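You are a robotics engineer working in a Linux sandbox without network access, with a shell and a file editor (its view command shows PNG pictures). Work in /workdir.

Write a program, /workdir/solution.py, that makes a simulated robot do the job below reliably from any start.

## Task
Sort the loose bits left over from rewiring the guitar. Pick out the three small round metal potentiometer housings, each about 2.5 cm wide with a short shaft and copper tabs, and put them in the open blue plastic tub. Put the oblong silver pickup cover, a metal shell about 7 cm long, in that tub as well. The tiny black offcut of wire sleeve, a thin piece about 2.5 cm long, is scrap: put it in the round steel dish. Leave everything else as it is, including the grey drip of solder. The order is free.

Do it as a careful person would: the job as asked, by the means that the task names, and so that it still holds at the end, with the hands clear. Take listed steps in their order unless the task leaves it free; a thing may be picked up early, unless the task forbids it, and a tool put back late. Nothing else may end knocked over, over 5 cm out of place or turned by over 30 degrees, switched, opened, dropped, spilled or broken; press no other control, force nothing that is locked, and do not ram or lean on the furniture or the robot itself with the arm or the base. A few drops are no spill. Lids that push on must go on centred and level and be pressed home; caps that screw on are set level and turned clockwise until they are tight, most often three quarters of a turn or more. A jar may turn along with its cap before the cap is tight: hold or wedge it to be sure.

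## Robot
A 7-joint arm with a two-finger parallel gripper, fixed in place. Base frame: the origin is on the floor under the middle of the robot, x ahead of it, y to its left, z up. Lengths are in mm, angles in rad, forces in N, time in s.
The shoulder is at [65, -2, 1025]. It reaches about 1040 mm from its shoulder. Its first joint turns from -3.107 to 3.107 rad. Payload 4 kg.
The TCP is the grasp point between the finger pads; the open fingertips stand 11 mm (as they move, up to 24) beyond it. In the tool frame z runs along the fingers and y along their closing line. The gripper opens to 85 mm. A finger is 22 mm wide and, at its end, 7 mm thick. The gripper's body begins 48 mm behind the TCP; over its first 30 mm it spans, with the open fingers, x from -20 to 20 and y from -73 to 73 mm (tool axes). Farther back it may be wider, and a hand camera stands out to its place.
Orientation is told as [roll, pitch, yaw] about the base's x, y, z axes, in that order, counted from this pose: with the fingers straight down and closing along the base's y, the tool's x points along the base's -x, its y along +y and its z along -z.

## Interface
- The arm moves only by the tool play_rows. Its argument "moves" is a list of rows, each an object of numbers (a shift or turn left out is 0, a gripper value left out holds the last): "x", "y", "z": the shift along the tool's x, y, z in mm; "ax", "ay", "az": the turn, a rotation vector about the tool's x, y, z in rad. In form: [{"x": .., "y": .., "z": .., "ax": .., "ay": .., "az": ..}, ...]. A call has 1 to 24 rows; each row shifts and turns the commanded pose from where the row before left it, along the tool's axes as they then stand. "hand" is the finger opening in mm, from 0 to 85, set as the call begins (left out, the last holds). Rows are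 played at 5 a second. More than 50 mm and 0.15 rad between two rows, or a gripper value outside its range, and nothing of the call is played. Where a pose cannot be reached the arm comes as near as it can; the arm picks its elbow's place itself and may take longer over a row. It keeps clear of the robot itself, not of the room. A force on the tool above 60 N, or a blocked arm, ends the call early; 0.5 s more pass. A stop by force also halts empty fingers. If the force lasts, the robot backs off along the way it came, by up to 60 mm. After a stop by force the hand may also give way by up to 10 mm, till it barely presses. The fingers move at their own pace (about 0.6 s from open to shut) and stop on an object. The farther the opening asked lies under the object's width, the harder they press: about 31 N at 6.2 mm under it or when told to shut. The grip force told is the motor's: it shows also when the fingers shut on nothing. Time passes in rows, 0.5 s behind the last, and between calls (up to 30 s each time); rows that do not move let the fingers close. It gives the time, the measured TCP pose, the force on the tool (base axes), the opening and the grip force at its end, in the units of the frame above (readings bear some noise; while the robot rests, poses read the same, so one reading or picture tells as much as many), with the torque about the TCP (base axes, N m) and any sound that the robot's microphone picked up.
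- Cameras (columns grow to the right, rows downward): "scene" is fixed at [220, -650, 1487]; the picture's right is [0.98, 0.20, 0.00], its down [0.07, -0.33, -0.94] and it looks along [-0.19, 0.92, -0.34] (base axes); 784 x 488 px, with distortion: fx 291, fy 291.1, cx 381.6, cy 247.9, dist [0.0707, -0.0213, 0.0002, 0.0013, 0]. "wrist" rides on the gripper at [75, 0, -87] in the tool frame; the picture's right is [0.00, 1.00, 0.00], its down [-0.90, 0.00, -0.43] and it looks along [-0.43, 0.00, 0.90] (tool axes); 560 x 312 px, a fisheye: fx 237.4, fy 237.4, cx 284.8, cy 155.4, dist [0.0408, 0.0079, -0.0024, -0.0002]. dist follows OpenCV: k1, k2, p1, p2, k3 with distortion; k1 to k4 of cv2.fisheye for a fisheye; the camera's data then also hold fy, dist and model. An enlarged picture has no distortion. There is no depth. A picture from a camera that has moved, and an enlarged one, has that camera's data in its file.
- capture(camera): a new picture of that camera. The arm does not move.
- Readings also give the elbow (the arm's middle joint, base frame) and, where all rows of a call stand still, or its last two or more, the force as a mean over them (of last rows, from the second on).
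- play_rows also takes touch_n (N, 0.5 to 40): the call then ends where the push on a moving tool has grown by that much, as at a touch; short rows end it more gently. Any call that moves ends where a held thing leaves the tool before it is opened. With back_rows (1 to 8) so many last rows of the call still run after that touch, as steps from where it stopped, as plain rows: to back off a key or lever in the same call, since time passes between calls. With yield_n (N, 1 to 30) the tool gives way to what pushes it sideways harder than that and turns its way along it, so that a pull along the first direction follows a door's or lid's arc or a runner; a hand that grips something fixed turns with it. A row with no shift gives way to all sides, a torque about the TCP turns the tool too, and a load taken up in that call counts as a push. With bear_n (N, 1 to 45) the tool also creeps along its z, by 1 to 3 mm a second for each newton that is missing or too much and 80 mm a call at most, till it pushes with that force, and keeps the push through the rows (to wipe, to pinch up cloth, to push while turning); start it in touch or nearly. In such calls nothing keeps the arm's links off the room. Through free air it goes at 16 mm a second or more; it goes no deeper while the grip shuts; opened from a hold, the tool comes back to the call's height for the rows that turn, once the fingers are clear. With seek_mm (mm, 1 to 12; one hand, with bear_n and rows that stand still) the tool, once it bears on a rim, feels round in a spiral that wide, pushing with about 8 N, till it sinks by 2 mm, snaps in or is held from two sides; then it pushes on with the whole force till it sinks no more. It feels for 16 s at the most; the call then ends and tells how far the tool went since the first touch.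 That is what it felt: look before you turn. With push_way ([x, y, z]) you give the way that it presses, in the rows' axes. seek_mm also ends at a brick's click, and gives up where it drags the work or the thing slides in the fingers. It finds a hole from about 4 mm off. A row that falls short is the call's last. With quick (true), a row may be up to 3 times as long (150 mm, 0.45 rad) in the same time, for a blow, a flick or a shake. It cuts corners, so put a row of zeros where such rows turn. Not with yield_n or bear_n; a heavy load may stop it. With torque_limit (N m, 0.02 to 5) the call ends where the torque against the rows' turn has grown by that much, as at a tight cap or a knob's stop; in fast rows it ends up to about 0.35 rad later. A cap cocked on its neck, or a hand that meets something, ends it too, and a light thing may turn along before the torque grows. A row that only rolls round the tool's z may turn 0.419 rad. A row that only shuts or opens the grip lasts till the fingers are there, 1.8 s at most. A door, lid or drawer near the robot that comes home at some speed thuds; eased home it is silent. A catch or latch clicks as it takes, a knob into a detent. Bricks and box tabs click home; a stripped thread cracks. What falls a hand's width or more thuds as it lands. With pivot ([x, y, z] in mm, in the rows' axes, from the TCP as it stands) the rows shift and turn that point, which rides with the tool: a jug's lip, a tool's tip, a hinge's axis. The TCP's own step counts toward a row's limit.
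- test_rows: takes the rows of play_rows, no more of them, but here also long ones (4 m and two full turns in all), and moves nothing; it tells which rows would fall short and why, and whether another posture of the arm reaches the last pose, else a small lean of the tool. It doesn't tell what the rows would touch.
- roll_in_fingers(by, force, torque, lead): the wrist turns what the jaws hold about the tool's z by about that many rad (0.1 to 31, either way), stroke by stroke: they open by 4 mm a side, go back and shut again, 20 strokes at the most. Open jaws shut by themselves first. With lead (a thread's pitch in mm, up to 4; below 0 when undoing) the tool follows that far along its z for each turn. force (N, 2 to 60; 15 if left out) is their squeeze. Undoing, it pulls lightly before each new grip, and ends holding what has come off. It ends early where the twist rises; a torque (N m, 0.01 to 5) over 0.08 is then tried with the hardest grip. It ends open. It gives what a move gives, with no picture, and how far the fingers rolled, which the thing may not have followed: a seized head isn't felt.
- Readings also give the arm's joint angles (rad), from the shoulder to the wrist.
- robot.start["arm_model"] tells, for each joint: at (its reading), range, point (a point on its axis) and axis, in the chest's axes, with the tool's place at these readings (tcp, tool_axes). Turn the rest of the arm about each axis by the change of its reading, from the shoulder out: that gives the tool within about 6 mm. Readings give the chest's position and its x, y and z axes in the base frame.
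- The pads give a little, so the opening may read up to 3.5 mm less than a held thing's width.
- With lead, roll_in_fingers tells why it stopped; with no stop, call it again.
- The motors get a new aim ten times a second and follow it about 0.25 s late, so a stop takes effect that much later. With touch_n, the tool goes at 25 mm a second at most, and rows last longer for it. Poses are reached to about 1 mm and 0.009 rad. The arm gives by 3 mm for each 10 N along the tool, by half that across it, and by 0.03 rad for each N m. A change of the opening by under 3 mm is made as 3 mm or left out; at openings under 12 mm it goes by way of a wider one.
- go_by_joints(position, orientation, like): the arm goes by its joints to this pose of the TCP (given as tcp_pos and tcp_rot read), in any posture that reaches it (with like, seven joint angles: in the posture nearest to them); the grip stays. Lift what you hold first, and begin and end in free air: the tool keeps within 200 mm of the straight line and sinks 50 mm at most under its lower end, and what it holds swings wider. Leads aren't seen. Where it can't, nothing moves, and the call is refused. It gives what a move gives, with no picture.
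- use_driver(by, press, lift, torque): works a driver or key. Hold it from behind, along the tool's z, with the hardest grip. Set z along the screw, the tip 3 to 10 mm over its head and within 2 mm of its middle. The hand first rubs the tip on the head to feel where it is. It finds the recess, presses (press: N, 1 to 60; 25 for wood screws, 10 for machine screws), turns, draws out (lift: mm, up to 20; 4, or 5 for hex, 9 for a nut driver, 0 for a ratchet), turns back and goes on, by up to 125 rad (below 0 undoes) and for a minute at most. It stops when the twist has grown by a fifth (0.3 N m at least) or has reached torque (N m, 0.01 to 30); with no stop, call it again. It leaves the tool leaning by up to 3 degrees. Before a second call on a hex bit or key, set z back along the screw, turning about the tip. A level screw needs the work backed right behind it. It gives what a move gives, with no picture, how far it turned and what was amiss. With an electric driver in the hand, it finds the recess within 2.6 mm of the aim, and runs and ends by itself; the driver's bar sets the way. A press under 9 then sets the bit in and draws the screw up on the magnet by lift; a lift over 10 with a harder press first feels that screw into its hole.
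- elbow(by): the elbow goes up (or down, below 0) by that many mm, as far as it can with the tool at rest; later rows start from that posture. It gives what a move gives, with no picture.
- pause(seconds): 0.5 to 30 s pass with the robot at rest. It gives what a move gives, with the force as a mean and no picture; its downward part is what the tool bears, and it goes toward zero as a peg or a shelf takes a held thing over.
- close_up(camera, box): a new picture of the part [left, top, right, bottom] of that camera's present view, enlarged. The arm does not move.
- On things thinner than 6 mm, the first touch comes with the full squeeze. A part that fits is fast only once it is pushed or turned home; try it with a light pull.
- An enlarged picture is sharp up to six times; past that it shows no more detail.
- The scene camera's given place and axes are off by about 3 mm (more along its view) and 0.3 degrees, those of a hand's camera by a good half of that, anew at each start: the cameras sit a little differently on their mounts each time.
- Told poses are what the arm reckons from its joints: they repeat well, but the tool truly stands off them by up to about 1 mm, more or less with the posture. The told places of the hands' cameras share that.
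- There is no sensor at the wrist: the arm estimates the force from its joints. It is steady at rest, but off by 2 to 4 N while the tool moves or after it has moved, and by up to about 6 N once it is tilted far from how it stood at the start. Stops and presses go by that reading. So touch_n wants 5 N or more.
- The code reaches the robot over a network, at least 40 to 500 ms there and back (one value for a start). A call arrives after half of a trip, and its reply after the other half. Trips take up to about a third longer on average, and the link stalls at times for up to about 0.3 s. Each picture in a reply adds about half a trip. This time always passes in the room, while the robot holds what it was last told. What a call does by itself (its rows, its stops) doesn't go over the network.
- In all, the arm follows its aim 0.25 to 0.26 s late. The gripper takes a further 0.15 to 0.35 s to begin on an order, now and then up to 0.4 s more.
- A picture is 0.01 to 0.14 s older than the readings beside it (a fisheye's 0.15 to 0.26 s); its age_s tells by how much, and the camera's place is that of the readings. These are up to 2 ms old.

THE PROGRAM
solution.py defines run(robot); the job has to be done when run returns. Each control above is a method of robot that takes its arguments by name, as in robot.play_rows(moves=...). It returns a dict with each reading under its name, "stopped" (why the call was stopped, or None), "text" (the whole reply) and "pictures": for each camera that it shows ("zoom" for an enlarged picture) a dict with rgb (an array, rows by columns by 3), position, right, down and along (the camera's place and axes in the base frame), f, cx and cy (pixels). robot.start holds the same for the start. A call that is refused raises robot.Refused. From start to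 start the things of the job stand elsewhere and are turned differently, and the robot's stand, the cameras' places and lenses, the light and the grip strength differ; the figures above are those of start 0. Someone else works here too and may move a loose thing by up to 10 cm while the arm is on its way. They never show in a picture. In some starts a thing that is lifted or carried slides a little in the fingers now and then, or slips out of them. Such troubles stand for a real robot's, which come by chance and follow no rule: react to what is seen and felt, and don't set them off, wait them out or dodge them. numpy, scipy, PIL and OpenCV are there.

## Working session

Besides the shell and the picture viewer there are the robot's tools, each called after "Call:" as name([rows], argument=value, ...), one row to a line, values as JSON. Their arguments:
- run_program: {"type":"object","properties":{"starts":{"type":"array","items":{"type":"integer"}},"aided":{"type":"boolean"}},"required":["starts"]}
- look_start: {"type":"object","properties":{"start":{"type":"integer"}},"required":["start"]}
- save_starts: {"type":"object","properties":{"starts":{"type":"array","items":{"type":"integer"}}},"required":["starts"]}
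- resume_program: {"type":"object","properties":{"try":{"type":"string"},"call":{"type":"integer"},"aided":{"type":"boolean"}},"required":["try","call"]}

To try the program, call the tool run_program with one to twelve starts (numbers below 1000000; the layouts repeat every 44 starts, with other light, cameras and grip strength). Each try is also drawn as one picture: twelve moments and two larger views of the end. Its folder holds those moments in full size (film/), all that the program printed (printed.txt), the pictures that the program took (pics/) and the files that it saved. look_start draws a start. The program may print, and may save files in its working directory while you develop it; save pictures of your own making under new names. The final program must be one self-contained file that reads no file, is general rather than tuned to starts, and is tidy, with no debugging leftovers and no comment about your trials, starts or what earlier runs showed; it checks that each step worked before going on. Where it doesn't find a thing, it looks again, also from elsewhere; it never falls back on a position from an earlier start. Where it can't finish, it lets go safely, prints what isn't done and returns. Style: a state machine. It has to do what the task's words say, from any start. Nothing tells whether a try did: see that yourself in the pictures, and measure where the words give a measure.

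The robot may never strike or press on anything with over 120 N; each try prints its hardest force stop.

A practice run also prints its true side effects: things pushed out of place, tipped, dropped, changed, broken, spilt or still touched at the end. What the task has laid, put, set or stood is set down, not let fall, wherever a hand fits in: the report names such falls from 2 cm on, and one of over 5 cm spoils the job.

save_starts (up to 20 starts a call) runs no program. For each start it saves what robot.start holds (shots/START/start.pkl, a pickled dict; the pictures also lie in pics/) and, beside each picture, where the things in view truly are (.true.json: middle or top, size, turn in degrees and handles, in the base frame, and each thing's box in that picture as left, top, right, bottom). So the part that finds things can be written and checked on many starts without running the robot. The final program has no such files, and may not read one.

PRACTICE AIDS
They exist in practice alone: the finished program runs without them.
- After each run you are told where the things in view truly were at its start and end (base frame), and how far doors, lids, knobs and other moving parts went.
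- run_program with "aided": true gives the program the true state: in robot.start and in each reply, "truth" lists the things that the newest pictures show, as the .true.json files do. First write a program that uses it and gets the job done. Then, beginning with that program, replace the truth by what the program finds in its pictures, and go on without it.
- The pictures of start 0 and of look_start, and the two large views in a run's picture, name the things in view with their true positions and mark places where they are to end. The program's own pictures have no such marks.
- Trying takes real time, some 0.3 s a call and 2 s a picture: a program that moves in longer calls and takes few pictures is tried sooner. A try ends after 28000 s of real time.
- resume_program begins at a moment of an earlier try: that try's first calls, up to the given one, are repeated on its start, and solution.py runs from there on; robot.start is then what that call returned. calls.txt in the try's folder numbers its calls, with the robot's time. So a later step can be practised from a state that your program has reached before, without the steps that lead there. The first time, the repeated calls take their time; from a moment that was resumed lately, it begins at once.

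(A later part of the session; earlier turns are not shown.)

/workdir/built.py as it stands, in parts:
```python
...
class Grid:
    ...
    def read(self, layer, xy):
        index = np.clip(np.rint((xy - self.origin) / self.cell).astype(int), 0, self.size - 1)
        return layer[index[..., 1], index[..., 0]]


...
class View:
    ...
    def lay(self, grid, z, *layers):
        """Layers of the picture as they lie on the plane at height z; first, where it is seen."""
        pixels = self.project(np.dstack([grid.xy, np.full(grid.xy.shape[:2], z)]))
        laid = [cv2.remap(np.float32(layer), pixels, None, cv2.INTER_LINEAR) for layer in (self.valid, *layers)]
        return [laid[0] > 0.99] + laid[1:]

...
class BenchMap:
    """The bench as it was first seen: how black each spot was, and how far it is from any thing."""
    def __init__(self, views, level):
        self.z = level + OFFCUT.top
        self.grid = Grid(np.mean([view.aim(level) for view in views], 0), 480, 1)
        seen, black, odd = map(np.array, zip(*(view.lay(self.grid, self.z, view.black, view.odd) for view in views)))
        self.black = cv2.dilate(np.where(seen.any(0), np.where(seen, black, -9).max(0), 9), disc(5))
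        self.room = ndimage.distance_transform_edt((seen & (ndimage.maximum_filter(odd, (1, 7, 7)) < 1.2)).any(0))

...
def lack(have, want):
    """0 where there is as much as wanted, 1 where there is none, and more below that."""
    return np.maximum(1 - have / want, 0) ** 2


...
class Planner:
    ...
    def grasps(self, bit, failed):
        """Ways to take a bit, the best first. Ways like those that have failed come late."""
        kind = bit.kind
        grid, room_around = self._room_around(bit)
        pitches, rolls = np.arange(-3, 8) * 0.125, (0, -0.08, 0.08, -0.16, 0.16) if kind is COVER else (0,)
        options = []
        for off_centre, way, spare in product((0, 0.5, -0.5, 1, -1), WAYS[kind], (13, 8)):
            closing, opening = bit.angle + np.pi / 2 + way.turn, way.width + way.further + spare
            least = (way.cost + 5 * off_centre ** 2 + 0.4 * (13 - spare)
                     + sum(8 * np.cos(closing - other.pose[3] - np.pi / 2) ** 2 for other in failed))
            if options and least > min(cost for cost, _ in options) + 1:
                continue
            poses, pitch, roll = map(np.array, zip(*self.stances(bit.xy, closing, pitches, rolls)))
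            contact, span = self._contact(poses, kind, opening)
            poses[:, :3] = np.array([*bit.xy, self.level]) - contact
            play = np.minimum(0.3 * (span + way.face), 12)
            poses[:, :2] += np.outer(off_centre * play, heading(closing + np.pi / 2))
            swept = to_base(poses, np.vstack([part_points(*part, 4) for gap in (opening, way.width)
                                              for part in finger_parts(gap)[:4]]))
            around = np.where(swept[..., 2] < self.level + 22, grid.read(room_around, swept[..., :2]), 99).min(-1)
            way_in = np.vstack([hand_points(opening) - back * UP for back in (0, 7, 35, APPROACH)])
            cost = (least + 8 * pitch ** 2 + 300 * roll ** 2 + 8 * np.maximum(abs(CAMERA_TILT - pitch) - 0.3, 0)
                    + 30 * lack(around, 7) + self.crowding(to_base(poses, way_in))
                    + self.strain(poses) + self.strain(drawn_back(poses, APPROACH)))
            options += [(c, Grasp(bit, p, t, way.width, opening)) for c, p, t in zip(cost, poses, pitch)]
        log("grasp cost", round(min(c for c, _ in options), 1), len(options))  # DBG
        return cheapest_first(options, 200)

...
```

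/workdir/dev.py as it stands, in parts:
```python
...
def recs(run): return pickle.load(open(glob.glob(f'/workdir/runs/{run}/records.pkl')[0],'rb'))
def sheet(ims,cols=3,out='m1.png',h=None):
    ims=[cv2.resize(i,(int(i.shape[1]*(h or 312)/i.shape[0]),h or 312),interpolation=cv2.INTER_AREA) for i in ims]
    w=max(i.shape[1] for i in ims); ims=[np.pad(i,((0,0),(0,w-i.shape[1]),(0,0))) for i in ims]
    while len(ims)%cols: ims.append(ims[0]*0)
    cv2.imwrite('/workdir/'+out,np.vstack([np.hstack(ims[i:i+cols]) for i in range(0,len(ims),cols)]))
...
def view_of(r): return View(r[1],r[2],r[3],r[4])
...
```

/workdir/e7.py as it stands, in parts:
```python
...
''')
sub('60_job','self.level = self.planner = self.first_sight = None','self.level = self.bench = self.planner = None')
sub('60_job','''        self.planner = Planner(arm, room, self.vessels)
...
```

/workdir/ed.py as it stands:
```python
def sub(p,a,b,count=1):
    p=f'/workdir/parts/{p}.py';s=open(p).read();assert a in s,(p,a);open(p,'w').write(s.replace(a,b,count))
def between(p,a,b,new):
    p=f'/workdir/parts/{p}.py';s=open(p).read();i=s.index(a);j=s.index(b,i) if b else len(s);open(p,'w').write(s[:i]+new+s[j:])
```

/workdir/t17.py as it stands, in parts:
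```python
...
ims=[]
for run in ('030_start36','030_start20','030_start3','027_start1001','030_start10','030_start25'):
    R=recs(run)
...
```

View /workdir/m1.png

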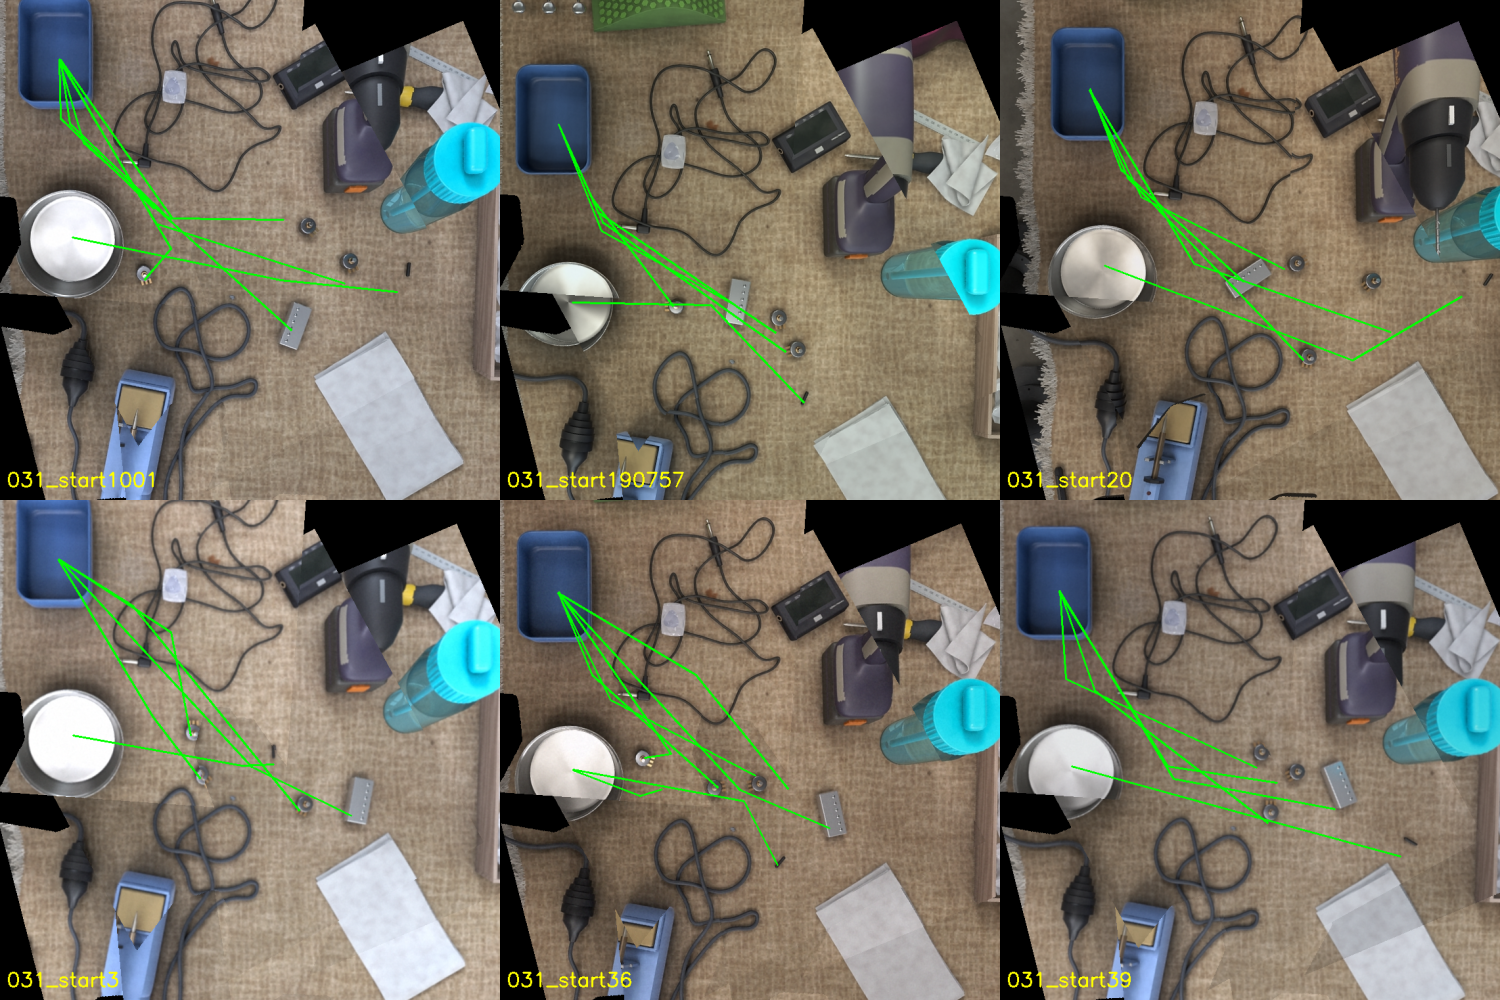

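```bash
cd /workdir && cat > t20.py <<'E'
from dev import *
ims=[]
for run in ('031_start3','031_start36','030_start25'):
    R=recs(run)
    zs=[view_of(r) for r in R if r[0]=='survey' and r[1].get('model')!='fisheye']
    b=BenchMap(zs,760.)
    seen,odd=map(np.array,zip(*(v.lay(b.grid,762,v.odd) for v in zs)))
    m=ndimage.maximum_filter(odd,(1,7,7))
    opts=[b.room>0,(seen&(m<1.0)).any(0),(seen*np.minimum(m,2)).sum(0)<1.0*seen.sum(0)]
    for bare in opts:
        ims.append(np.repeat(np.uint8(255*(1-lack(ndimage.distance_transform_edt(bare),45)))[::-1,:,None],3,2).copy())
sheet(ims,3,'m1.png',400)
E
python3 t20.py
```

```text
(no output)
```

View /workdir/m1.png

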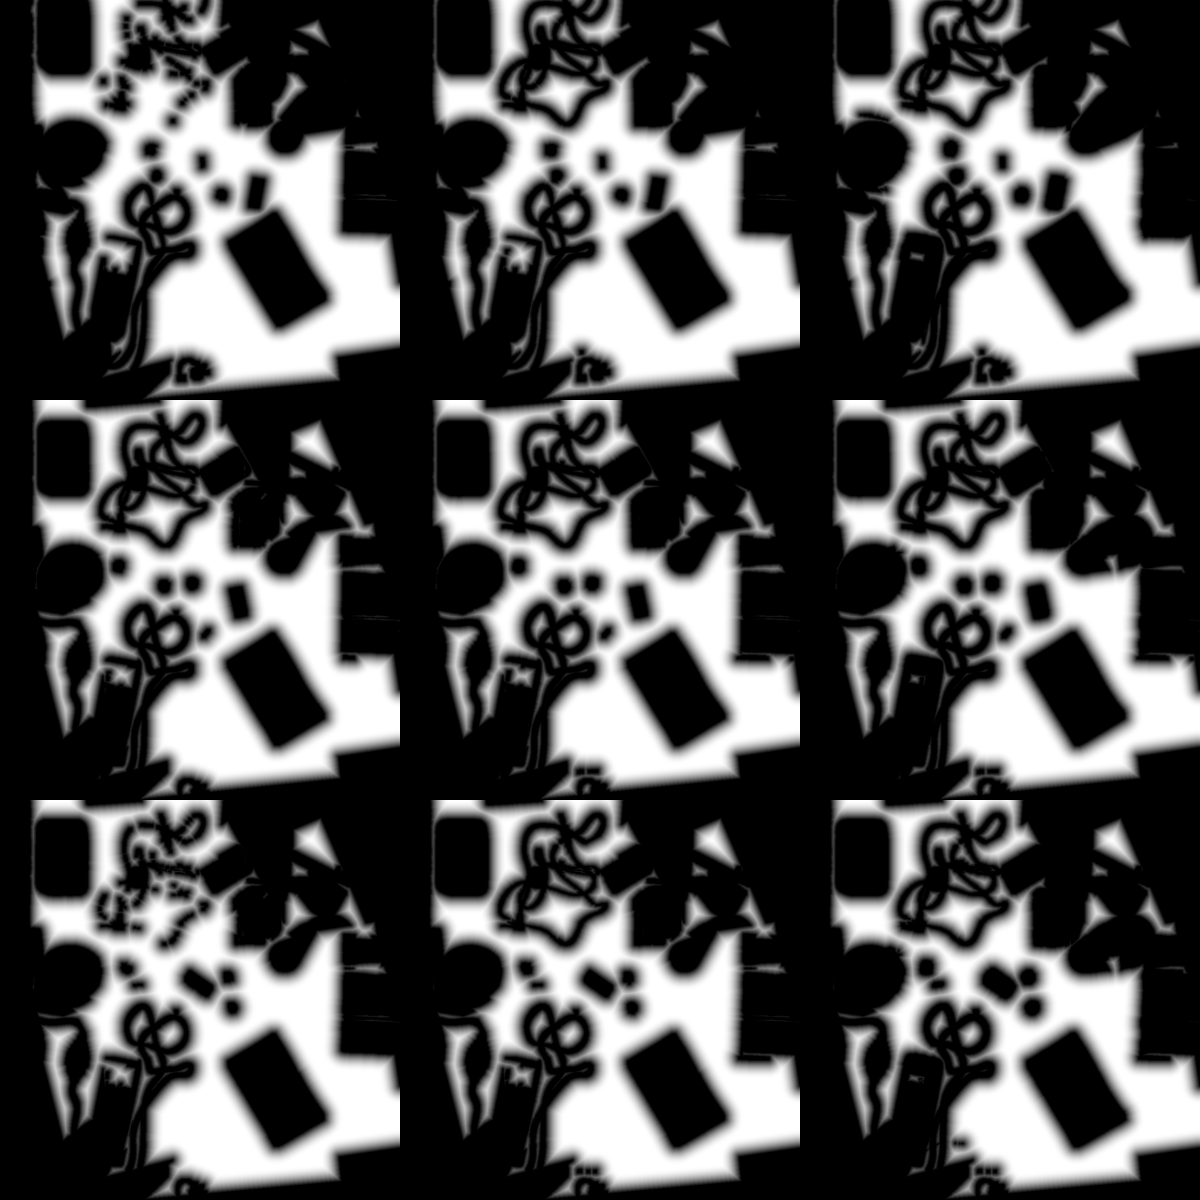

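```bash
cd /workdir && python3 - <<'E'
from ed import *
sub('30_find','(1, 7, 7)) < 1.2)','(1, 7, 7)) < 1)')
E
sed -i 's/self.first_sight/self.bench/; s/DROPS = \[5\]/DROPS = [2]/' fakedrop.txt
python3 -c "import dev" && cat built.py fakedrop.txt > solution.py
```

```text
(no output)
```

Call:
run_program(starts=[10,14,20,36], aided=true)

```text
start 10: the program ran to its end; ended at 222 s after 131 calls; force stops 0; side effects: none; picture: runs/032_start10/film.png
truly, at the start (base frame, mm): spare pot middle [666.0, 310.0, 770.0], turned -132.0 degrees; parts tub middle [330.0, 570.0, 782.0], turned -90.0 degrees; spare pot middle [681.0, 256.0, 770.0], turned 108.0 degrees; spare pot middle [590.0, 250.0, 770.0], turned -10.0 degrees; pickup cover middle [757.0, 242.0, 767.0], turned -57.0 degrees; sleeve offcut middle [810.0, 209.0, 762.0], turned -100.0 degrees; steel parts dish middle [350.0, 300.0, 781.0], turned 180.0 degrees; angled jack plug middle [443.0, 426.0, 766.0], turned 85.0 degrees; extension socket middle [368.0, 115.0, 783.0], turned -10.0 degrees; soldering iron plug middle [360.0, 70.0, 783.0], turned -10.0 degrees; dry tip sponge middle [464.0, 61.0, 811.0], turned 169.0 degrees; small pick bag middle [503.0, 528.0, 769.0], turned 175.0 degrees; guitar lead middle [547.0, 533.0, 764.0]; soldering iron middle [447.0, -28.0, 835.0], turned -11.0 degrees; soldering stand middle [449.0, -14.0, 804.0], turned 169.0 degrees; marker pen cap middle [284.0, -31.0, 767.0], turned -172.0 degrees
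truly, at the end (base frame, mm): spare pot middle [666.0, 310.0, 770.0], turned -132.0 degrees; parts tub middle [330.0, 570.0, 782.0], turned -90.0 degrees; spare pot middle [681.0, 256.0, 770.0], turned 108.0 degrees; spare pot middle [590.0, 250.0, 770.0], turned -10.0 degrees; pickup cover middle [764.0, 296.0, 767.0], turned -66.0 degrees; sleeve offcut middle [350.0, 303.0, 776.0], turned -119.0 degrees; steel parts dish middle [350.0, 300.0, 781.0], turned 180.0 degrees; dry tip sponge middle [464.0, 61.0, 811.0], turned 169.0 degrees; soldering iron middle [447.0, -28.0, 835.0], turned -11.0 degrees; extension socket middle [368.0, 115.0, 783.0], turned -10.0 degrees; soldering iron plug middle [360.0, 70.0, 783.0], turned -10.0 degrees; soldering stand middle [449.0, -14.0, 804.0], turned 169.0 degrees; soldering iron cord middle [497.0, -2.0, 767.0]; marker pen cap middle [284.0, -31.0, 767.0], turned -172.0 degrees; marker pen middle [290.0, -77.0, 766.0], turned -172.0 degrees; drill chuck middle [768.0, 367.0, 958.0], turned to 0.0 degrees (shut 0.0, open 360.0)
truly, parts that move: drill chuck turns from 0 (shut) to 360 (open) degrees: 0 at the start, 0 to 0 on the way, 0 at the end; soldering iron switch slides from 0 (shut) to 8 (open) mm: 0 at the start, 0 to 0 on the way, 0 at the end; drill clutch ring turns from 0 (shut) to 180 (open) degrees: 0 at the start, 0 to 0 on the way, 0 at the end; drill trigger slides from 0 (shut) to 7 (open) mm: -0 at the start, -0 to -0 on the way, -0 at the end; drill battery release latch turns from 0 (shut) to 12 (open) degrees: -0 at the start, -0 to -0 on the way, -0 at the end; drill direction switch slides from -4 (shut) to 4 (open) mm: -4 at the start, -4 to -4 on the way, -4 at the end; sixth string tuning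 peg turns from 0 (shut) to 360 (open) degrees: 0 at the start, 0 to 0 on the way, 0 at the end; fifth string tuning peg turns from 0 (shut) to 360 (open) degrees: 0 at the start, 0 to 0 on the way, 0 at the end
Not done: 1 of 1 pickup cover(s) not seen in the tub.
Not done: 3 of 3 potentiometer housing(s) not seen in the tub.

start 14: the program ran to its end; ended at 346 s after 241 calls; force stops 0; side effects: sleeve offcut was let fall 5 cm into its place; picture: runs/032_start14/film.png
truly, at the start (base frame, mm): spare pot middle [659.0, 123.0, 770.0], turned 54.0 degrees; parts tub middle [330.0, 570.0, 782.0], turned -90.0 degrees; spare pot middle [641.0, 288.0, 770.0], turned 72.0 degrees; spare pot middle [699.0, 260.0, 770.0], turned -101.0 degrees; pickup cover middle [782.0, 245.0, 767.0], turned -67.0 degrees; steel parts dish middle [350.0, 300.0, 781.0], turned 180.0 degrees; soldering iron switch middle [442.0, -53.0, 846.0], slid to 0.0 (shut 0.0, open 8.0); dry tip sponge middle [464.0, 61.0, 811.0], turned 169.0 degrees; soldering iron middle [447.0, -28.0, 835.0], turned -11.0 degrees; soldering stand middle [449.0, -14.0, 804.0], turned 169.0 degrees; soldering iron plug middle [360.0, 70.0, 783.0], turned -10.0 degrees; extension socket middle [368.0, 115.0, 783.0], turned -10.0 degrees; soldering iron cord middle [497.0, -2.0, 767.0]; marker pen cap middle [284.0, -31.0, 767.0], turned -172.0 degrees; marker pen middle [290.0, -77.0, 766.0], turned -172.0 degrees
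truly, at the end (base frame, mm): spare pot middle [659.0, 123.0, 770.0], turned 54.0 degrees; parts tub middle [330.0, 570.0, 782.0], turned -90.0 degrees; spare pot middle [641.0, 288.0, 770.0], turned 72.0 degrees; spare pot middle [699.0, 260.0, 770.0], turned -101.0 degrees; pickup cover middle [782.0, 245.0, 767.0], turned -67.0 degrees; steel parts dish middle [350.0, 300.0, 781.0], turned 180.0 degrees; dry tip sponge middle [464.0, 61.0, 811.0], turned 169.0 degrees; soldering iron switch middle [442.0, -53.0, 846.0], slid to 0.0 (shut 0.0, open 8.0); soldering iron middle [447.0, -28.0, 835.0], turned -11.0 degrees; extension socket middle [368.0, 115.0, 783.0], turned -10.0 degrees; soldering iron plug middle [360.0, 70.0, 783.0], turned -10.0 degrees; soldering stand middle [449.0, -14.0, 804.0], turned 169.0 degrees; soldering iron cord middle [496.0, -2.0, 767.0]; marker pen cap middle [284.0, -31.0, 767.0], turned -172.0 degrees; marker pen middle [290.0, -77.0, 766.0], turned -172.0 degrees; drill chuck middle [768.0, 367.0, 958.0], turned to 0.0 degrees (shut 0.0, open 360.0)
truly, parts that move: soldering iron switch slides from 0 (shut) to 8 (open) mm: 0 at the start, 0 to 0 on the way, 0 at the end; drill chuck turns from 0 (shut) to 360 (open) degrees: 0 at the start, 0 to 0 on the way, 0 at the end; drill clutch ring turns from 0 (shut) to 180 (open) degrees: 0 at the start, 0 to 0 on the way, 0 at the end; drill trigger slides from 0 (shut) to 7 (open) mm: -0 at the start, -0 to -0 on the way, -0 at the end; drill battery release latch turns from 0 (shut) to 12 (open) degrees: -0 at the start, -0 to -0 on the way, -0 at the end; sixth string tuning peg turns from 0 (shut) to 360 (open) degrees: 0 at the start, 0 to 0 on the way, 0 at the end;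 drill direction switch slides from -4 (shut) to 4 (open) mm: -4 at the start, -4 to -4 on the way, -4 at the end; amplifier volume knob turns from 0 (shut) to 270 (open) degrees: 0 at the start, 0 to 0 on the way, 0 at the end
Not done: 1 of 1 pickup cover(s) not seen in the tub.
Not done: 3 of 3 potentiometer housing(s) not seen in the tub.
Not done: 1 of 1 sleeve offcut(s) not seen in the dish.

start 20: the program ran to its end; ended at 231 s after 147 calls; force stops 0; side effects: none; picture: runs/032_start20/film.png
truly, at the start (base frame, mm): spare pot middle [804.0, 278.0, 770.0], turned -49.0 degrees; parts tub middle [380.0, 570.0, 782.0], turned -90.0 degrees; spare pot middle [690.0, 304.0, 770.0], turned 111.0 degrees; spare pot middle [708.0, 165.0, 770.0], turned -12.0 degrees; pickup cover middle [617.0, 282.0, 767.0], turned 33.0 degrees; steel parts dish middle [400.0, 300.0, 781.0], turned 180.0 degrees; angled jack plug middle [493.0, 426.0, 766.0], turned 85.0 degrees; extension socket middle [418.0, 115.0, 783.0], turned -10.0 degrees; small pick bag middle [553.0, 528.0, 769.0], turned 175.0 degrees; soldering iron plug middle [410.0, 70.0, 783.0], turned -10.0 degrees; fourth string tuning peg middle [337.0, 721.0, 810.0], turned to 0.0 degrees (shut 0.0, open 360.0); fifth string tuning peg middle [377.0, 721.0, 808.0], turned to 0.0 degrees (shut 0.0, open 360.0); sixth string tuning peg middle [417.0, 721.0, 807.0], turned to 0.0 degrees (shut 0.0, open 360.0); guitar lead middle [597.0, 533.0, 764.0]; dry tip sponge middle [514.0, 61.0, 811.0], turned 169.0 degrees
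truly, at the end (base frame, mm): spare pot middle [804.0, 278.0, 770.0], turned -49.0 degrees; parts tub middle [380.0, 570.0, 782.0], turned -90.0 degrees; spare pot middle [690.0, 304.0, 770.0], turned 111.0 degrees; spare pot middle [708.0, 165.0, 770.0], turned -12.0 degrees; pickup cover middle [617.0, 282.0, 767.0], turned 33.0 degrees; sleeve offcut middle [399.0, 304.0, 776.0], turned -135.0 degrees; steel parts dish middle [400.0, 300.0, 781.0], turned 180.0 degrees; dry tip sponge middle [514.0, 61.0, 811.0], turned 169.0 degrees; soldering iron middle [497.0, -28.0, 835.0], turned -11.0 degrees; extension socket middle [418.0, 115.0, 783.0], turned -10.0 degrees; soldering iron plug middle [410.0, 70.0, 783.0], turned -10.0 degrees; soldering stand middle [499.0, -14.0, 804.0], turned 169.0 degrees; soldering iron cord middle [547.0, -2.0, 767.0]; marker pen cap middle [334.0, -31.0, 767.0], turned -172.0 degrees; marker pen middle [340.0, -77.0, 766.0], turned -172.0 degrees; angled jack plug middle [493.0, 426.0, 766.0], turned 85.0 degrees
truly, parts that move: fourth string tuning peg turns from 0 (shut) to 360 (open) degrees: 0 at the start, 0 to 0 on the way, 0 at the end; fifth string tuning peg turns from 0 (shut) to 360 (open) degrees: 0 at the start, 0 to 0 on the way, 0 at the end; sixth string tuning peg turns from 0 (shut) to 360 (open) degrees: 0 at the start, 0 to 0 on the way, 0 at the end; drill chuck turns from 0 (shut) to 360 (open) degrees: 0 at the start, 0 to 0 on the way, 0 at the end; soldering iron switch slides from 0 (shut) to 8 (open) mm: 0 at the start, 0 to 0 on the way, 0 at the end; drill clutch ring turns from 0 (shut) to 180 (open) degrees: 0 at the start, 0 to 0 on the way, 0 at the end; drill trigger slides from 0 (shut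) to 7 (open) mm: -0 at the start, -0 to -0 on the way, -0 at the end; drill battery release latch turns from 0 (shut) to 12 (open) degrees: -0 at the start, -0 to -0 on the way, -0 at the end
Not done: 1 of 1 pickup cover(s) not seen in the tub.
Not done: 3 of 3 potentiometer housing(s) not seen in the tub.

start 36: the program ran to its end; ended at 361 s after 255 calls; force stops 0; side effects: sleeve offcut was let fall 5 cm into its place; picture: runs/032_start36/film.png
truly, at the start (base frame, mm): spare pot middle [632.0, 278.0, 770.0], turned -76.0 degrees; parts tub middle [330.0, 570.0, 782.0], turned -90.0 degrees; spare pot middle [455.0, 320.0, 770.0], turned 67.0 degrees; spare pot middle [565.0, 272.0, 770.0], turned 100.0 degrees; pickup cover middle [741.0, 232.0, 767.0], turned -78.0 degrees; steel parts dish middle [350.0, 300.0, 781.0], turned 180.0 degrees; angled jack plug middle [443.0, 426.0, 766.0], turned 85.0 degrees; fourth string tuning peg middle [286.0, 721.0, 810.0], turned to 0.0 degrees (shut 0.0, open 360.0); fifth string tuning peg middle [326.0, 721.0, 808.0], turned to 0.0 degrees (shut 0.0, open 360.0); sixth string tuning peg middle [366.0, 722.0, 807.0], turned to 0.0 degrees (shut 0.0, open 360.0); small pick bag middle [503.0, 528.0, 769.0], turned 175.0 degrees; extension socket middle [368.0, 115.0, 783.0], turned -10.0 degrees; guitar lead middle [547.0, 533.0, 764.0]
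truly, at the end (base frame, mm): spare pot middle [632.0, 278.0, 770.0], turned -76.0 degrees; parts tub middle [330.0, 570.0, 782.0], turned -90.0 degrees; spare pot middle [455.0, 320.0, 770.0], turned 67.0 degrees; spare pot middle [565.0, 272.0, 770.0], turned 100.0 degrees; pickup cover middle [741.0, 232.0, 767.0], turned -78.0 degrees; steel parts dish middle [350.0, 300.0, 781.0], turned 180.0 degrees; dry tip sponge middle [464.0, 62.0, 811.0], turned 169.0 degrees; soldering iron middle [447.0, -28.0, 835.0], turned -11.0 degrees; extension socket middle [368.0, 115.0, 783.0], turned -10.0 degrees; soldering iron plug middle [360.0, 71.0, 783.0], turned -10.0 degrees; soldering stand middle [449.0, -14.0, 804.0], turned 169.0 degrees; soldering iron cord middle [497.0, -2.0, 767.0]; marker pen cap middle [284.0, -31.0, 767.0], turned -172.0 degrees; marker pen middle [290.0, -77.0, 766.0], turned -172.0 degrees; drill chuck middle [768.0, 367.0, 958.0], turned to 0.0 degrees (shut 0.0, open 360.0); angled jack plug middle [443.0, 426.0, 766.0], turned 85.0 degrees
truly, parts that move: fourth string tuning peg turns from 0 (shut) to 360 (open) degrees: 0 at the start, 0 to 0 on the way, 0 at the end; fifth string tuning peg turns from 0 (shut) to 360 (open) degrees: 0 at the start, 0 to 0 on the way, 0 at the end; sixth string tuning peg turns from 0 (shut) to 360 (open) degrees: 0 at the start, 0 to 0 on the way, 0 at the end; drill chuck turns from 0 (shut) to 360 (open) degrees: 0 at the start, 0 to 0 on the way, 0 at the end; drill clutch ring turns from 0 (shut) to 180 (open) degrees: 0 at the start, 0 to 0 on the way, 0 at the end; drill trigger slides from 0 (shut) to 7 (open) mm: -0 at the start, -0 to -0 on the way, -0 at the end; drill battery release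 latch turns from 0 (shut) to 12 (open) degrees: -0 at the start, -0 to -0 on the way, -0 at the end; drill direction switch slides from -4 (shut) to 4 (open) mm: -4 at the start, -4 to -4 on the way, -4 at the end
Not done: 1 of 1 pickup cover(s) not seen in the tub.
Not done: 3 of 3 potentiometer housing(s) not seen in the tub.
Not done: 1 of 1 sleeve offcut(s) not seen in the dish.
```

```bash
cd /workdir && for s in 14 36; do echo "=== $s"; grep -E '^DROP|^touch|^shut|^grasp|FAILED' runs/032_start$s/log.txt | cut -c1-75 | paste -sd' ' | sed 's/grasp cost/\n/g; s/DROP/\nDROP/g' | cut -c1-230; done; python3 -c "
from dev import *
ims=[]
for s in (14,36):
    r=recs(f'032_start{s}')
    idx=[i for i,x in enumerate(r) if x[0]=='approach'][-4:]
    for i in idx:
        im=r[i][1]['rgb'][...,::-1].copy();cv2.putText(im,f's{s} {i} {r[i][0]}',(5,25),0,0.9,(0,255,255),2);ims.append(im)
sheet(ims,4,'m1.png',330)
"
```

```text
=== 14

 1.0 220 grasp [749.2 184.5] [749.64 184.81 784.73  -2.49   0.2    0.15] 0.25 17 touch [ 0.21 -0.34  1.27  0.   -0.    0.  ] [-2.7, -2.0, -0.1] stopped in r shut 4.5 29.9 [-2.1, -1.0, -0.2] [ 0.3  0.7  1.3 -0.   0.  -0. ] 
DROP [554. 116.] 
 66.6 1320 grasp [585.9 128.7] [586.85 131.83 782.87  -1.87   0.     0.  ] 0.0 35 touch [-0.22  0.27  5.93  0.    0.    0.  ] [-2.0, -1.6, 0.8] stopped in ro FAILED PICK 
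 64.4 1320 grasp [586.1 128. ] [586.07 128.01 784.04  -3.44   0.     0.  ] 0.0 17 touch [0.17 0.17 5.76 0.01 0.   0.  ] [-1.8, -1.2, 1.3] stopped in row 4: t FAILED PICK 
 72.4 1320 grasp [585.1 130.6] [585.13 130.6  784.04  -3.44   0.     0.  ] 0.0 17 touch [ 0.38  0.18  6.16 -0.    0.   -0.  ] [-3.4, -2.1, 1.6] stopped in ro FAILED PICK 
 71.4 1320 grasp [585.7 130.5] [583.59 124.27 782.87  -1.89   0.     0.  ] 0.0 35 touch [ 0.48  0.07  5.43 -0.    0.01 -0.  ] [-4.1, 1.2, 2.7] stopped in row shut 0.0 27.1 [-2.1, 0.5, 1.6] [-0.4  0.1  6.7 -0.  -0.  -0. ] FAILED PI
 80.9 1320 grasp [584.3 129.2] [584.27 129.2  783.89  -3.66   0.     0.  ] 0.0 21.4 touch [ 0.05 -0.71  5.71  0.   -0.   -0.  ] [-2.5, -2.2, 1.0] stopped in ro shut 0.0 27.3 [-2.7, -1.4, -0.1] [ 0.1  0.2  5.9 -0.  -0.  -0. ] FAILE
 88.1 1320 grasp [583.  135.3] [576.97 135.61 784.04  -3.2    0.     0.  ] 0.0 17 touch [-0.   -0.04  4.16 -0.    0.   -0.  ] [-1.7, -1.8, 1.3] stopped in ro shut 0.0 27.4 [-2.0, -1.1, 0.1] [ 0.1  0.1  4.2 -0.  -0.  -0. ] FAILED P
=== 36

 0.3 110 grasp [665.7 157. ] [665.42 156.64 783.24  -2.29   0.08   0.09] 0.125 17 touch [ 0.51 -0.28  0.06 -0.    0.   -0.  ] [-1.8, 1.0, 0.6] stopped in row shut 4.3 25.9 [-0.1, 0.9, 0.0] [-1.   0.6 -0.1 -0.  -0.  -0. ] 
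DROP [560. 111.] 
 66.2 1320 grasp [577.6 129.2] [583.51 128.37 781.97  -3.28   0.     0.  ] 0.0 21.4 touch [-0.13  0.05  5.63 -0.   -0.   -0.  ] [-1.3, 0.4, 0.4] stopped in row FAILED PICK 
 73.0 1320 grasp [578.4 129.6] [583.52 126.51 782.13  -3.68   0.     0.  ] 0.0 16.4 touch [ 0.95 -0.09  5.57  0.01  0.01 -0.  ] [-1.3, 0.1, 2.0] stopped in row FAILED PICK 
 74.8 1320 grasp [578.2 129.8] [578.08 129.48 782.15  -1.91   0.04   0.12] 0.125 35 touch [ 0.39 -0.    4.25  0.    0.   -0.  ] [-0.7, 1.0, 1.1] stopped in row shut 0.0 23.5 [1.1, 0.0, 2.7] [-0.3 -0.6  6.  -0.   0.   0. ] FAILED P
 81.0 1320 grasp [574.  133.3] [579.74 131.5  782.12  -3.44   0.     0.  ] 0.0 17 touch [ 0.11  0.3   5.78 -0.    0.    0.  ] [-0.6, 0.0, 0.9] stopped in row shut 0.0 21.7 [-0.7, -0.1, -0.2] [-0.1  0.   5.8 -0.   0.   0. ] FAILED 
 84.1 1320 grasp [574.4 134.6] [575.31 137.45 782.15  -1.89   0.04   0.12] 0.125 35 touch [ 0.02 -1.36  5.15 -0.    0.   -0.  ] [-1.6, 0.4, 0.9] stopped in row shut 0.0 21.9 [-0.7, 0.6, -0.9] [0.  1.1 6.1 0.  0.  0. ] FAILED PICK 
 88.0 1320 grasp [573.9 133.4] [573.87 133.37 781.42  -1.87   0.     0.  ] 0.0 30 touch [-0.05 -0.32  5.78  0.    0.   -0.  ] [0.0, 1.1, 2.0] stopped in row  shut 0.0 23.4 [-0.6, 0.1, 0.3] [-0.1  0.2  6.1 -0.  -0.   0. ] FAILED PI
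```

View /workdir/m1.png

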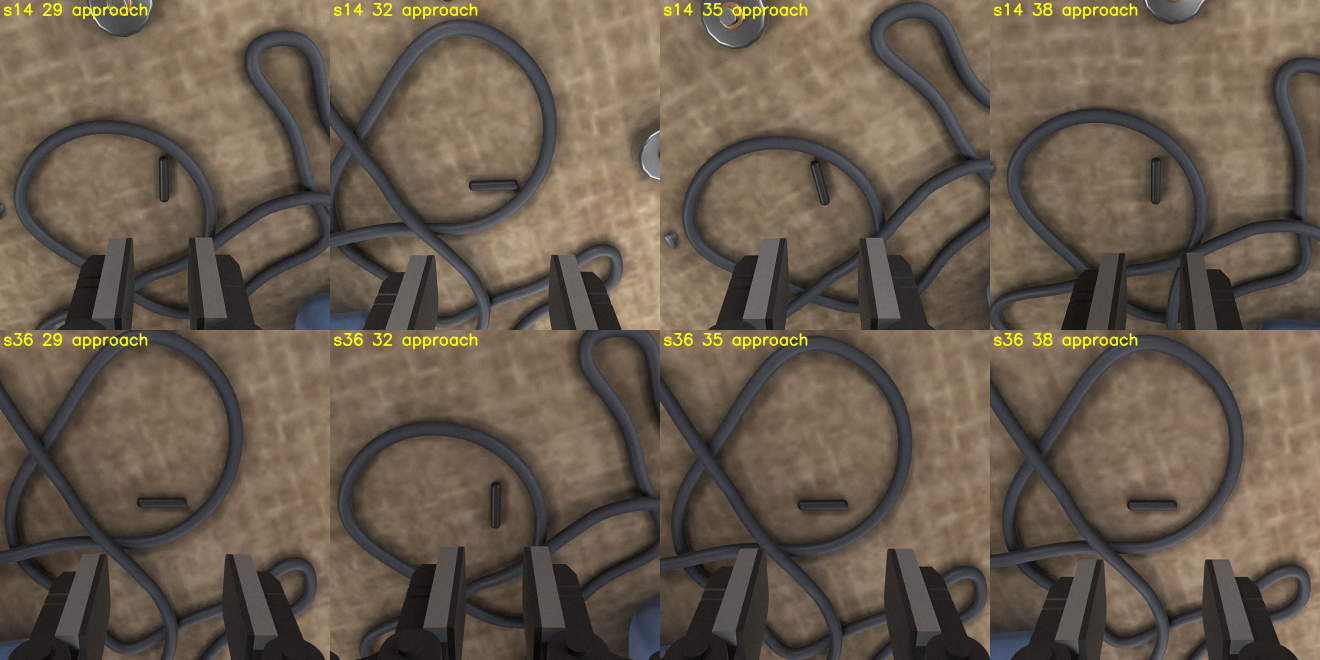

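```bash
cd /workdir && python3 - <<'E'
from ed import *
sub('50_plan','''            around = np.where(swept[..., 2] < self.level + 22, grid.read(room_around, swept[..., :2]), 99).min(-1)
''','''            gaps = grid.read(room_around, swept[..., :2])
            at_tips, around = (np.where(swept[..., 2] < self.level + z, gaps, 99).min(-1) for z in (4, 22))
''')
sub('50_plan','''                    + 30 * lack(around, 7) + self.crowding''','''                    + 30 * lack(around, 7) + 15 * lack(at_tips, 4) + self.crowding''')
E
python3 -c "import dev" && cat built.py fakedrop.txt > solution.py; cat stubD.py | head -30
```

```text
def run(robot):
    job = Job(robot)
    arm = job.arm
    azimuth = arm.azimuth(arm.pose[:2])
    r0 = np.linalg.norm(arm.pose[:2]-arm.shoulder[:2])
    print("start r az", round(r0), round(azimuth,2))
    def at(r, a, yaw):
        return pose_of((*(arm.shoulder[:2] + r * heading(a)), 1080), yaw)
    arm.set_fingers(20)
    if azimuth > 0.7:
        ok = arm.follow([at(r0, a, a - azimuth) for a in np.linspace(azimuth, 0.3, 6)])
        print(ok)
    print(arm.go_home(), LOG)
```

Call:
run_program(starts=[14,36,3,25], aided=true)

```text
start 14: the program ran to its end; ended at 208 s after 135 calls; force stops 0; side effects: none; picture: runs/033_start14/film.png
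truly, at the start (base frame, mm): spare pot middle [659.0, 123.0, 770.0], turned 54.0 degrees; parts tub middle [330.0, 570.0, 782.0], turned -90.0 degrees; spare pot middle [641.0, 288.0, 770.0], turned 72.0 degrees; spare pot middle [699.0, 260.0, 770.0], turned -101.0 degrees; pickup cover middle [782.0, 245.0, 767.0], turned -67.0 degrees; steel parts dish middle [350.0, 300.0, 781.0], turned 180.0 degrees; soldering iron switch middle [442.0, -53.0, 846.0], slid to 0.0 (shut 0.0, open 8.0); dry tip sponge middle [464.0, 61.0, 811.0], turned 169.0 degrees; soldering iron middle [447.0, -28.0, 835.0], turned -11.0 degrees; soldering stand middle [449.0, -14.0, 804.0], turned 169.0 degrees; soldering iron plug middle [360.0, 70.0, 783.0], turned -10.0 degrees; extension socket middle [368.0, 115.0, 783.0], turned -10.0 degrees; soldering iron cord middle [497.0, -2.0, 767.0]; marker pen cap middle [284.0, -31.0, 767.0], turned -172.0 degrees; marker pen middle [290.0, -77.0, 766.0], turned -172.0 degrees
truly, at the end (base frame, mm): spare pot middle [659.0, 123.0, 770.0], turned 54.0 degrees; parts tub middle [330.0, 570.0, 782.0], turned -90.0 degrees; spare pot middle [641.0, 288.0, 770.0], turned 72.0 degrees; spare pot middle [699.0, 260.0, 770.0], turned -101.0 degrees; pickup cover middle [782.0, 245.0, 767.0], turned -67.0 degrees; sleeve offcut middle [350.0, 303.0, 776.0], turned 15.0 degrees; steel parts dish middle [350.0, 300.0, 781.0], turned 180.0 degrees; dry tip sponge middle [464.0, 61.0, 811.0], turned 169.0 degrees; soldering iron switch middle [442.0, -53.0, 846.0], slid to 0.0 (shut 0.0, open 8.0); soldering iron middle [447.0, -28.0, 835.0], turned -11.0 degrees; extension socket middle [368.0, 115.0, 783.0], turned -10.0 degrees; soldering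 iron plug middle [360.0, 70.0, 783.0], turned -10.0 degrees; soldering stand middle [449.0, -14.0, 804.0], turned 169.0 degrees; soldering iron cord middle [497.0, -2.0, 767.0]; marker pen cap middle [284.0, -31.0, 767.0], turned -172.0 degrees; marker pen middle [290.0, -77.0, 766.0], turned -172.0 degrees
truly, parts that move: soldering iron switch slides from 0 (shut) to 8 (open) mm: 0 at the start, 0 to 0 on the way, 0 at the end; drill chuck turns from 0 (shut) to 360 (open) degrees: 0 at the start, 0 to 0 on the way, 0 at the end; drill clutch ring turns from 0 (shut) to 180 (open) degrees: 0 at the start, 0 to 0 on the way, 0 at the end; drill trigger slides from 0 (shut) to 7 (open) mm: -0 at the start, -0 to -0 on the way, -0 at the end; drill battery release latch turns from 0 (shut) to 12 (open) degrees: -0 at the start, -0 to -0 on the way, -0 at the end; drill direction switch slides from -4 (shut) to 4 (open) mm: -4 at the start, -4 to -4 on the way, -4 at the end; sixth string tuning peg turns from 0 (shut) to 360 (open) degrees: 0 at the start, 0 to 0 on the way, 0 at the end; fifth string tuning peg turns from 0 (shut) to 360 (open) degrees: 0 at the start, 0 to 0 on the way, 0 at the end
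Not done: 1 of 1 pickup cover(s) not seen in the tub.
Not done: 3 of 3 potentiometer housing(s) not seen in the tub.

start 36: the program ran to its end; ended at 288 s after 208 calls; force stops 0; side effects: sleeve offcut was let fall 5 cm into its place; picture: runs/033_start36/film.png
truly, at the start (base frame, mm): spare pot middle [632.0, 278.0, 770.0], turned -76.0 degrees; parts tub middle [330.0, 570.0, 782.0], turned -90.0 degrees; spare pot middle [455.0, 320.0, 770.0], turned 67.0 degrees; spare pot middle [565.0, 272.0, 770.0], turned 100.0 degrees; pickup cover middle [741.0, 232.0, 767.0], turned -78.0 degrees; steel parts dish middle [350.0, 300.0, 781.0], turned 180.0 degrees; angled jack plug middle [443.0, 426.0, 766.0], turned 85.0 degrees; fourth string tuning peg middle [286.0, 721.0, 810.0], turned to 0.0 degrees (shut 0.0, open 360.0); fifth string tuning peg middle [326.0, 721.0, 808.0], turned to 0.0 degrees (shut 0.0, open 360.0); sixth string tuning peg middle [366.0, 722.0, 807.0], turned to 0.0 degrees (shut 0.0, open 360.0); small pick bag middle [503.0, 528.0, 769.0], turned 175.0 degrees; extension socket middle [368.0, 115.0, 783.0], turned -10.0 degrees; guitar lead middle [547.0, 533.0, 764.0]
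truly, at the end (base frame, mm): spare pot middle [632.0, 278.0, 770.0], turned -76.0 degrees; parts tub middle [330.0, 570.0, 782.0], turned -90.0 degrees; spare pot middle [455.0, 320.0, 770.0], turned 67.0 degrees; spare pot middle [565.0, 272.0, 770.0], turned 100.0 degrees; pickup cover middle [741.0, 232.0, 767.0], turned -78.0 degrees; steel parts dish middle [350.0, 300.0, 781.0], turned 180.0 degrees; dry tip sponge middle [464.0, 62.0, 811.0], turned 169.0 degrees; soldering iron middle [447.0, -28.0, 835.0], turned -11.0 degrees; extension socket middle [368.0, 115.0, 783.0], turned -10.0 degrees; soldering iron plug middle [360.0, 71.0, 783.0], turned -10.0 degrees; soldering stand middle [449.0, -14.0, 804.0], turned 169.0 degrees; soldering iron cord middle [497.0, -2.0, 767.0]; marker pen cap middle [284.0, -31.0, 767.0], turned -172.0 degrees; marker pen middle [290.0, -77.0, 766.0], turned -172.0 degrees; drill chuck middle [768.0, 367.0, 958.0], turned to 0.0 degrees (shut 0.0, open 360.0); angled jack plug middle [443.0, 426.0, 766.0], turned 85.0 degrees
truly, parts that move: fourth string tuning peg turns from 0 (shut) to 360 (open) degrees: 0 at the start, 0 to 0 on the way, 0 at the end; fifth string tuning peg turns from 0 (shut) to 360 (open) degrees: 0 at the start, 0 to 0 on the way, 0 at the end; sixth string tuning peg turns from 0 (shut) to 360 (open) degrees: 0 at the start, 0 to 0 on the way, 0 at the end; drill chuck turns from 0 (shut) to 360 (open) degrees: 0 at the start, 0 to 0 on the way, 0 at the end; drill clutch ring turns from 0 (shut) to 180 (open) degrees: 0 at the start, 0 to 0 on the way, 0 at the end; drill trigger slides from 0 (shut) to 7 (open) mm: -0 at the start, -0 to -0 on the way, -0 at the end; drill battery release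 latch turns from 0 (shut) to 12 (open) degrees: -0 at the start, -0 to -0 on the way, -0 at the end; drill direction switch slides from -4 (shut) to 4 (open) mm: -4 at the start, -4 to -4 on the way, -4 at the end
Not done: 1 of 1 pickup cover(s) not seen in the tub.
Not done: 3 of 3 potentiometer housing(s) not seen in the tub.
Not done: 1 of 1 sleeve offcut(s) not seen in the dish.

start 3: the program ran to its end; ended at 408 s after 240 calls; force stops 0; side effects: none; picture: runs/033_start3/film.png
truly, at the start (base frame, mm): spare pot middle [530.0, 360.0, 770.0], turned 180.0 degrees; parts tub middle [330.0, 620.0, 782.0], turned -90.0 degrees; spare pot middle [545.0, 295.0, 770.0], turned 39.0 degrees; spare pot middle [699.0, 250.0, 770.0], turned -24.0 degrees; pickup cover middle [779.0, 255.0, 767.0], turned -101.0 degrees; steel parts dish middle [350.0, 350.0, 781.0], turned 180.0 degrees; angled jack plug middle [443.0, 476.0, 766.0], turned 85.0 degrees; extension socket middle [367.0, 165.0, 783.0], turned -8.0 degrees; soldering iron plug middle [360.0, 120.0, 783.0], turned -8.0 degrees; fourth string tuning peg middle [287.0, 771.0, 810.0], turned to 0.0 degrees (shut 0.0, open 360.0); extension lead middle [190.0, 352.0, 1494.0]; small pick bag middle [503.0, 578.0, 769.0], turned 175.0 degrees
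truly, at the end (base frame, mm): spare pot middle [530.0, 360.0, 770.0], turned 180.0 degrees; parts tub middle [330.0, 620.0, 782.0], turned -90.0 degrees; spare pot middle [545.0, 295.0, 770.0], turned 39.0 degrees; spare pot middle [699.0, 250.0, 770.0], turned -24.0 degrees; pickup cover middle [779.0, 255.0, 767.0], turned -101.0 degrees; sleeve offcut middle [347.0, 348.0, 785.0], turned 15.0 degrees; steel parts dish middle [350.0, 350.0, 781.0], turned 180.0 degrees; soldering iron middle [447.0, 22.0, 835.0], turned -11.0 degrees; dry tip sponge middle [464.0, 111.0, 811.0], turned 169.0 degrees; soldering stand middle [449.0, 36.0, 804.0], turned 169.0 degrees; soldering iron plug middle [360.0, 120.0, 783.0], turned -9.0 degrees; extension socket middle [367.0, 165.0, 783.0], turned -9.0 degrees; soldering iron cord middle [496.0, 51.0, 767.0]; marker pen cap middle [284.0, 19.0, 767.0], turned -172.0 degrees; marker pen middle [290.0, -27.0, 766.0], turned -172.0 degrees; wiring jig middle [640.0, -160.0, 777.0], turned 180.0 degrees
truly, parts that move: fourth string tuning peg turns from 0 (shut) to 360 (open) degrees: 0 at the start, 0 to 0 on the way, 0 at the end; drill chuck turns from 0 (shut) to 360 (open) degrees: 0 at the start, 0 to 0 on the way, 0 at the end; soldering iron switch slides from 0 (shut) to 8 (open) mm: 0 at the start, 0 to 0 on the way, -0 at the end; drill clutch ring turns from 0 (shut) to 180 (open) degrees: 0 at the start, 0 to 0 on the way, 0 at the end; drill trigger slides from 0 (shut) to 7 (open) mm: -0 at the start, -0 to -0 on the way, -0 at the end; drill battery release latch turns from 0 (shut) to 12 (open) degrees: -0 at the start, -0 to -0 on the way, -0 at the end; drill direction switch slides from -4 (shut)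 to 4 (open) mm: -4 at the start, -4 to -4 on the way, -4 at the end; tuner power key slides from 0 (shut) to 2 (open) mm: -0 at the start, -0 to -0 on the way, -0 at the end
Not done: 1 of 1 pickup cover(s) not seen in the tub.
Not done: 3 of 3 potentiometer housing(s) not seen in the tub.
Not done: 1 of 1 sleeve offcut(s) not seen in the dish.

start 25: the program ran to its end; ended at 238 s after 146 calls; force stops 0; side effects: none; picture: runs/033_start25/film.png
truly, at the start (base frame, mm): spare pot middle [716.0, 290.0, 770.0], turned 10.0 degrees; parts tub middle [330.0, 570.0, 782.0], turned -90.0 degrees; spare pot middle [726.0, 218.0, 770.0], turned -22.0 degrees; spare pot middle [475.0, 313.0, 770.0], turned -178.0 degrees; pickup cover middle [646.0, 275.0, 767.0], turned 146.0 degrees; sleeve offcut middle [502.0, 274.0, 762.0], turned -176.0 degrees; steel parts dish middle [350.0, 300.0, 781.0], turned 180.0 degrees; soldering iron switch middle [442.0, -53.0, 846.0], slid to 0.0 (shut 0.0, open 8.0); soldering iron middle [447.0, -28.0, 835.0], turned -11.0 degrees; soldering stand middle [449.0, -14.0, 804.0], turned 169.0 degrees; dry tip sponge middle [464.0, 61.0, 811.0], turned 169.0 degrees; soldering iron cord middle [497.0, -2.0, 767.0]; soldering iron plug middle [360.0, 70.0, 783.0], turned -10.0 degrees; extension socket middle [368.0, 115.0, 783.0], turned -10.0 degrees; marker pen middle [290.0, -77.0, 766.0], turned -172.0 degrees; marker pen cap middle [284.0, -31.0, 767.0], turned -172.0 degrees
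truly, at the end (base frame, mm): spare pot middle [716.0, 290.0, 770.0], turned 10.0 degrees; parts tub middle [330.0, 570.0, 782.0], turned -90.0 degrees; spare pot middle [726.0, 218.0, 770.0], turned -22.0 degrees; spare pot middle [475.0, 313.0, 770.0], turned -178.0 degrees; pickup cover middle [646.0, 275.0, 767.0], turned 146.0 degrees; sleeve offcut middle [348.0, 299.0, 776.0], turned 15.0 degrees; steel parts dish middle [350.0, 300.0, 781.0], turned 180.0 degrees; dry tip sponge middle [464.0, 61.0, 811.0], turned 169.0 degrees; soldering iron middle [447.0, -28.0, 835.0], turned -11.0 degrees; extension socket middle [368.0, 115.0, 783.0], turned -10.0 degrees; soldering iron plug middle [360.0, 70.0, 783.0], turned -10.0 degrees; soldering stand middle [449.0, -14.0, 804.0], turned 169.0 degrees; soldering iron cord middle [497.0, -2.0, 767.0]; marker pen cap middle [284.0, -31.0, 767.0], turned -172.0 degrees; marker pen middle [290.0, -77.0, 766.0], turned -172.0 degrees; drill chuck middle [768.0, 367.0, 958.0], turned to 0.0 degrees (shut 0.0, open 360.0)
truly, parts that move: soldering iron switch slides from 0 (shut) to 8 (open) mm: 0 at the start, 0 to 0 on the way, 0 at the end; drill chuck turns from 0 (shut) to 360 (open) degrees: 0 at the start, 0 to 0 on the way, 0 at the end; drill clutch ring turns from 0 (shut) to 180 (open) degrees: 0 at the start, 0 to 0 on the way, 0 at the end; drill trigger slides from 0 (shut) to 7 (open) mm: -0 at the start, -0 to -0 on the way, -0 at the end; drill battery release latch turns from 0 (shut) to 12 (open) degrees: -0 at the start, -0 to -0 on the way, -0 at the end; tuner power key slides from 0 (shut) to 2 (open) mm: -0 at the start, -0 to -0 on the way, -0 at the end; drill direction switch slides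 from -4 (shut) to 4 (open) mm: -4 at the start, -4 to -4 on the way, -4 at the end; sixth string tuning peg turns from 0 (shut) to 360 (open) degrees: 0 at the start, 0 to 0 on the way, 0 at the end
Not done: 1 of 1 pickup cover(s) not seen in the tub.
Not done: 3 of 3 potentiometer housing(s) not seen in the tub.
```

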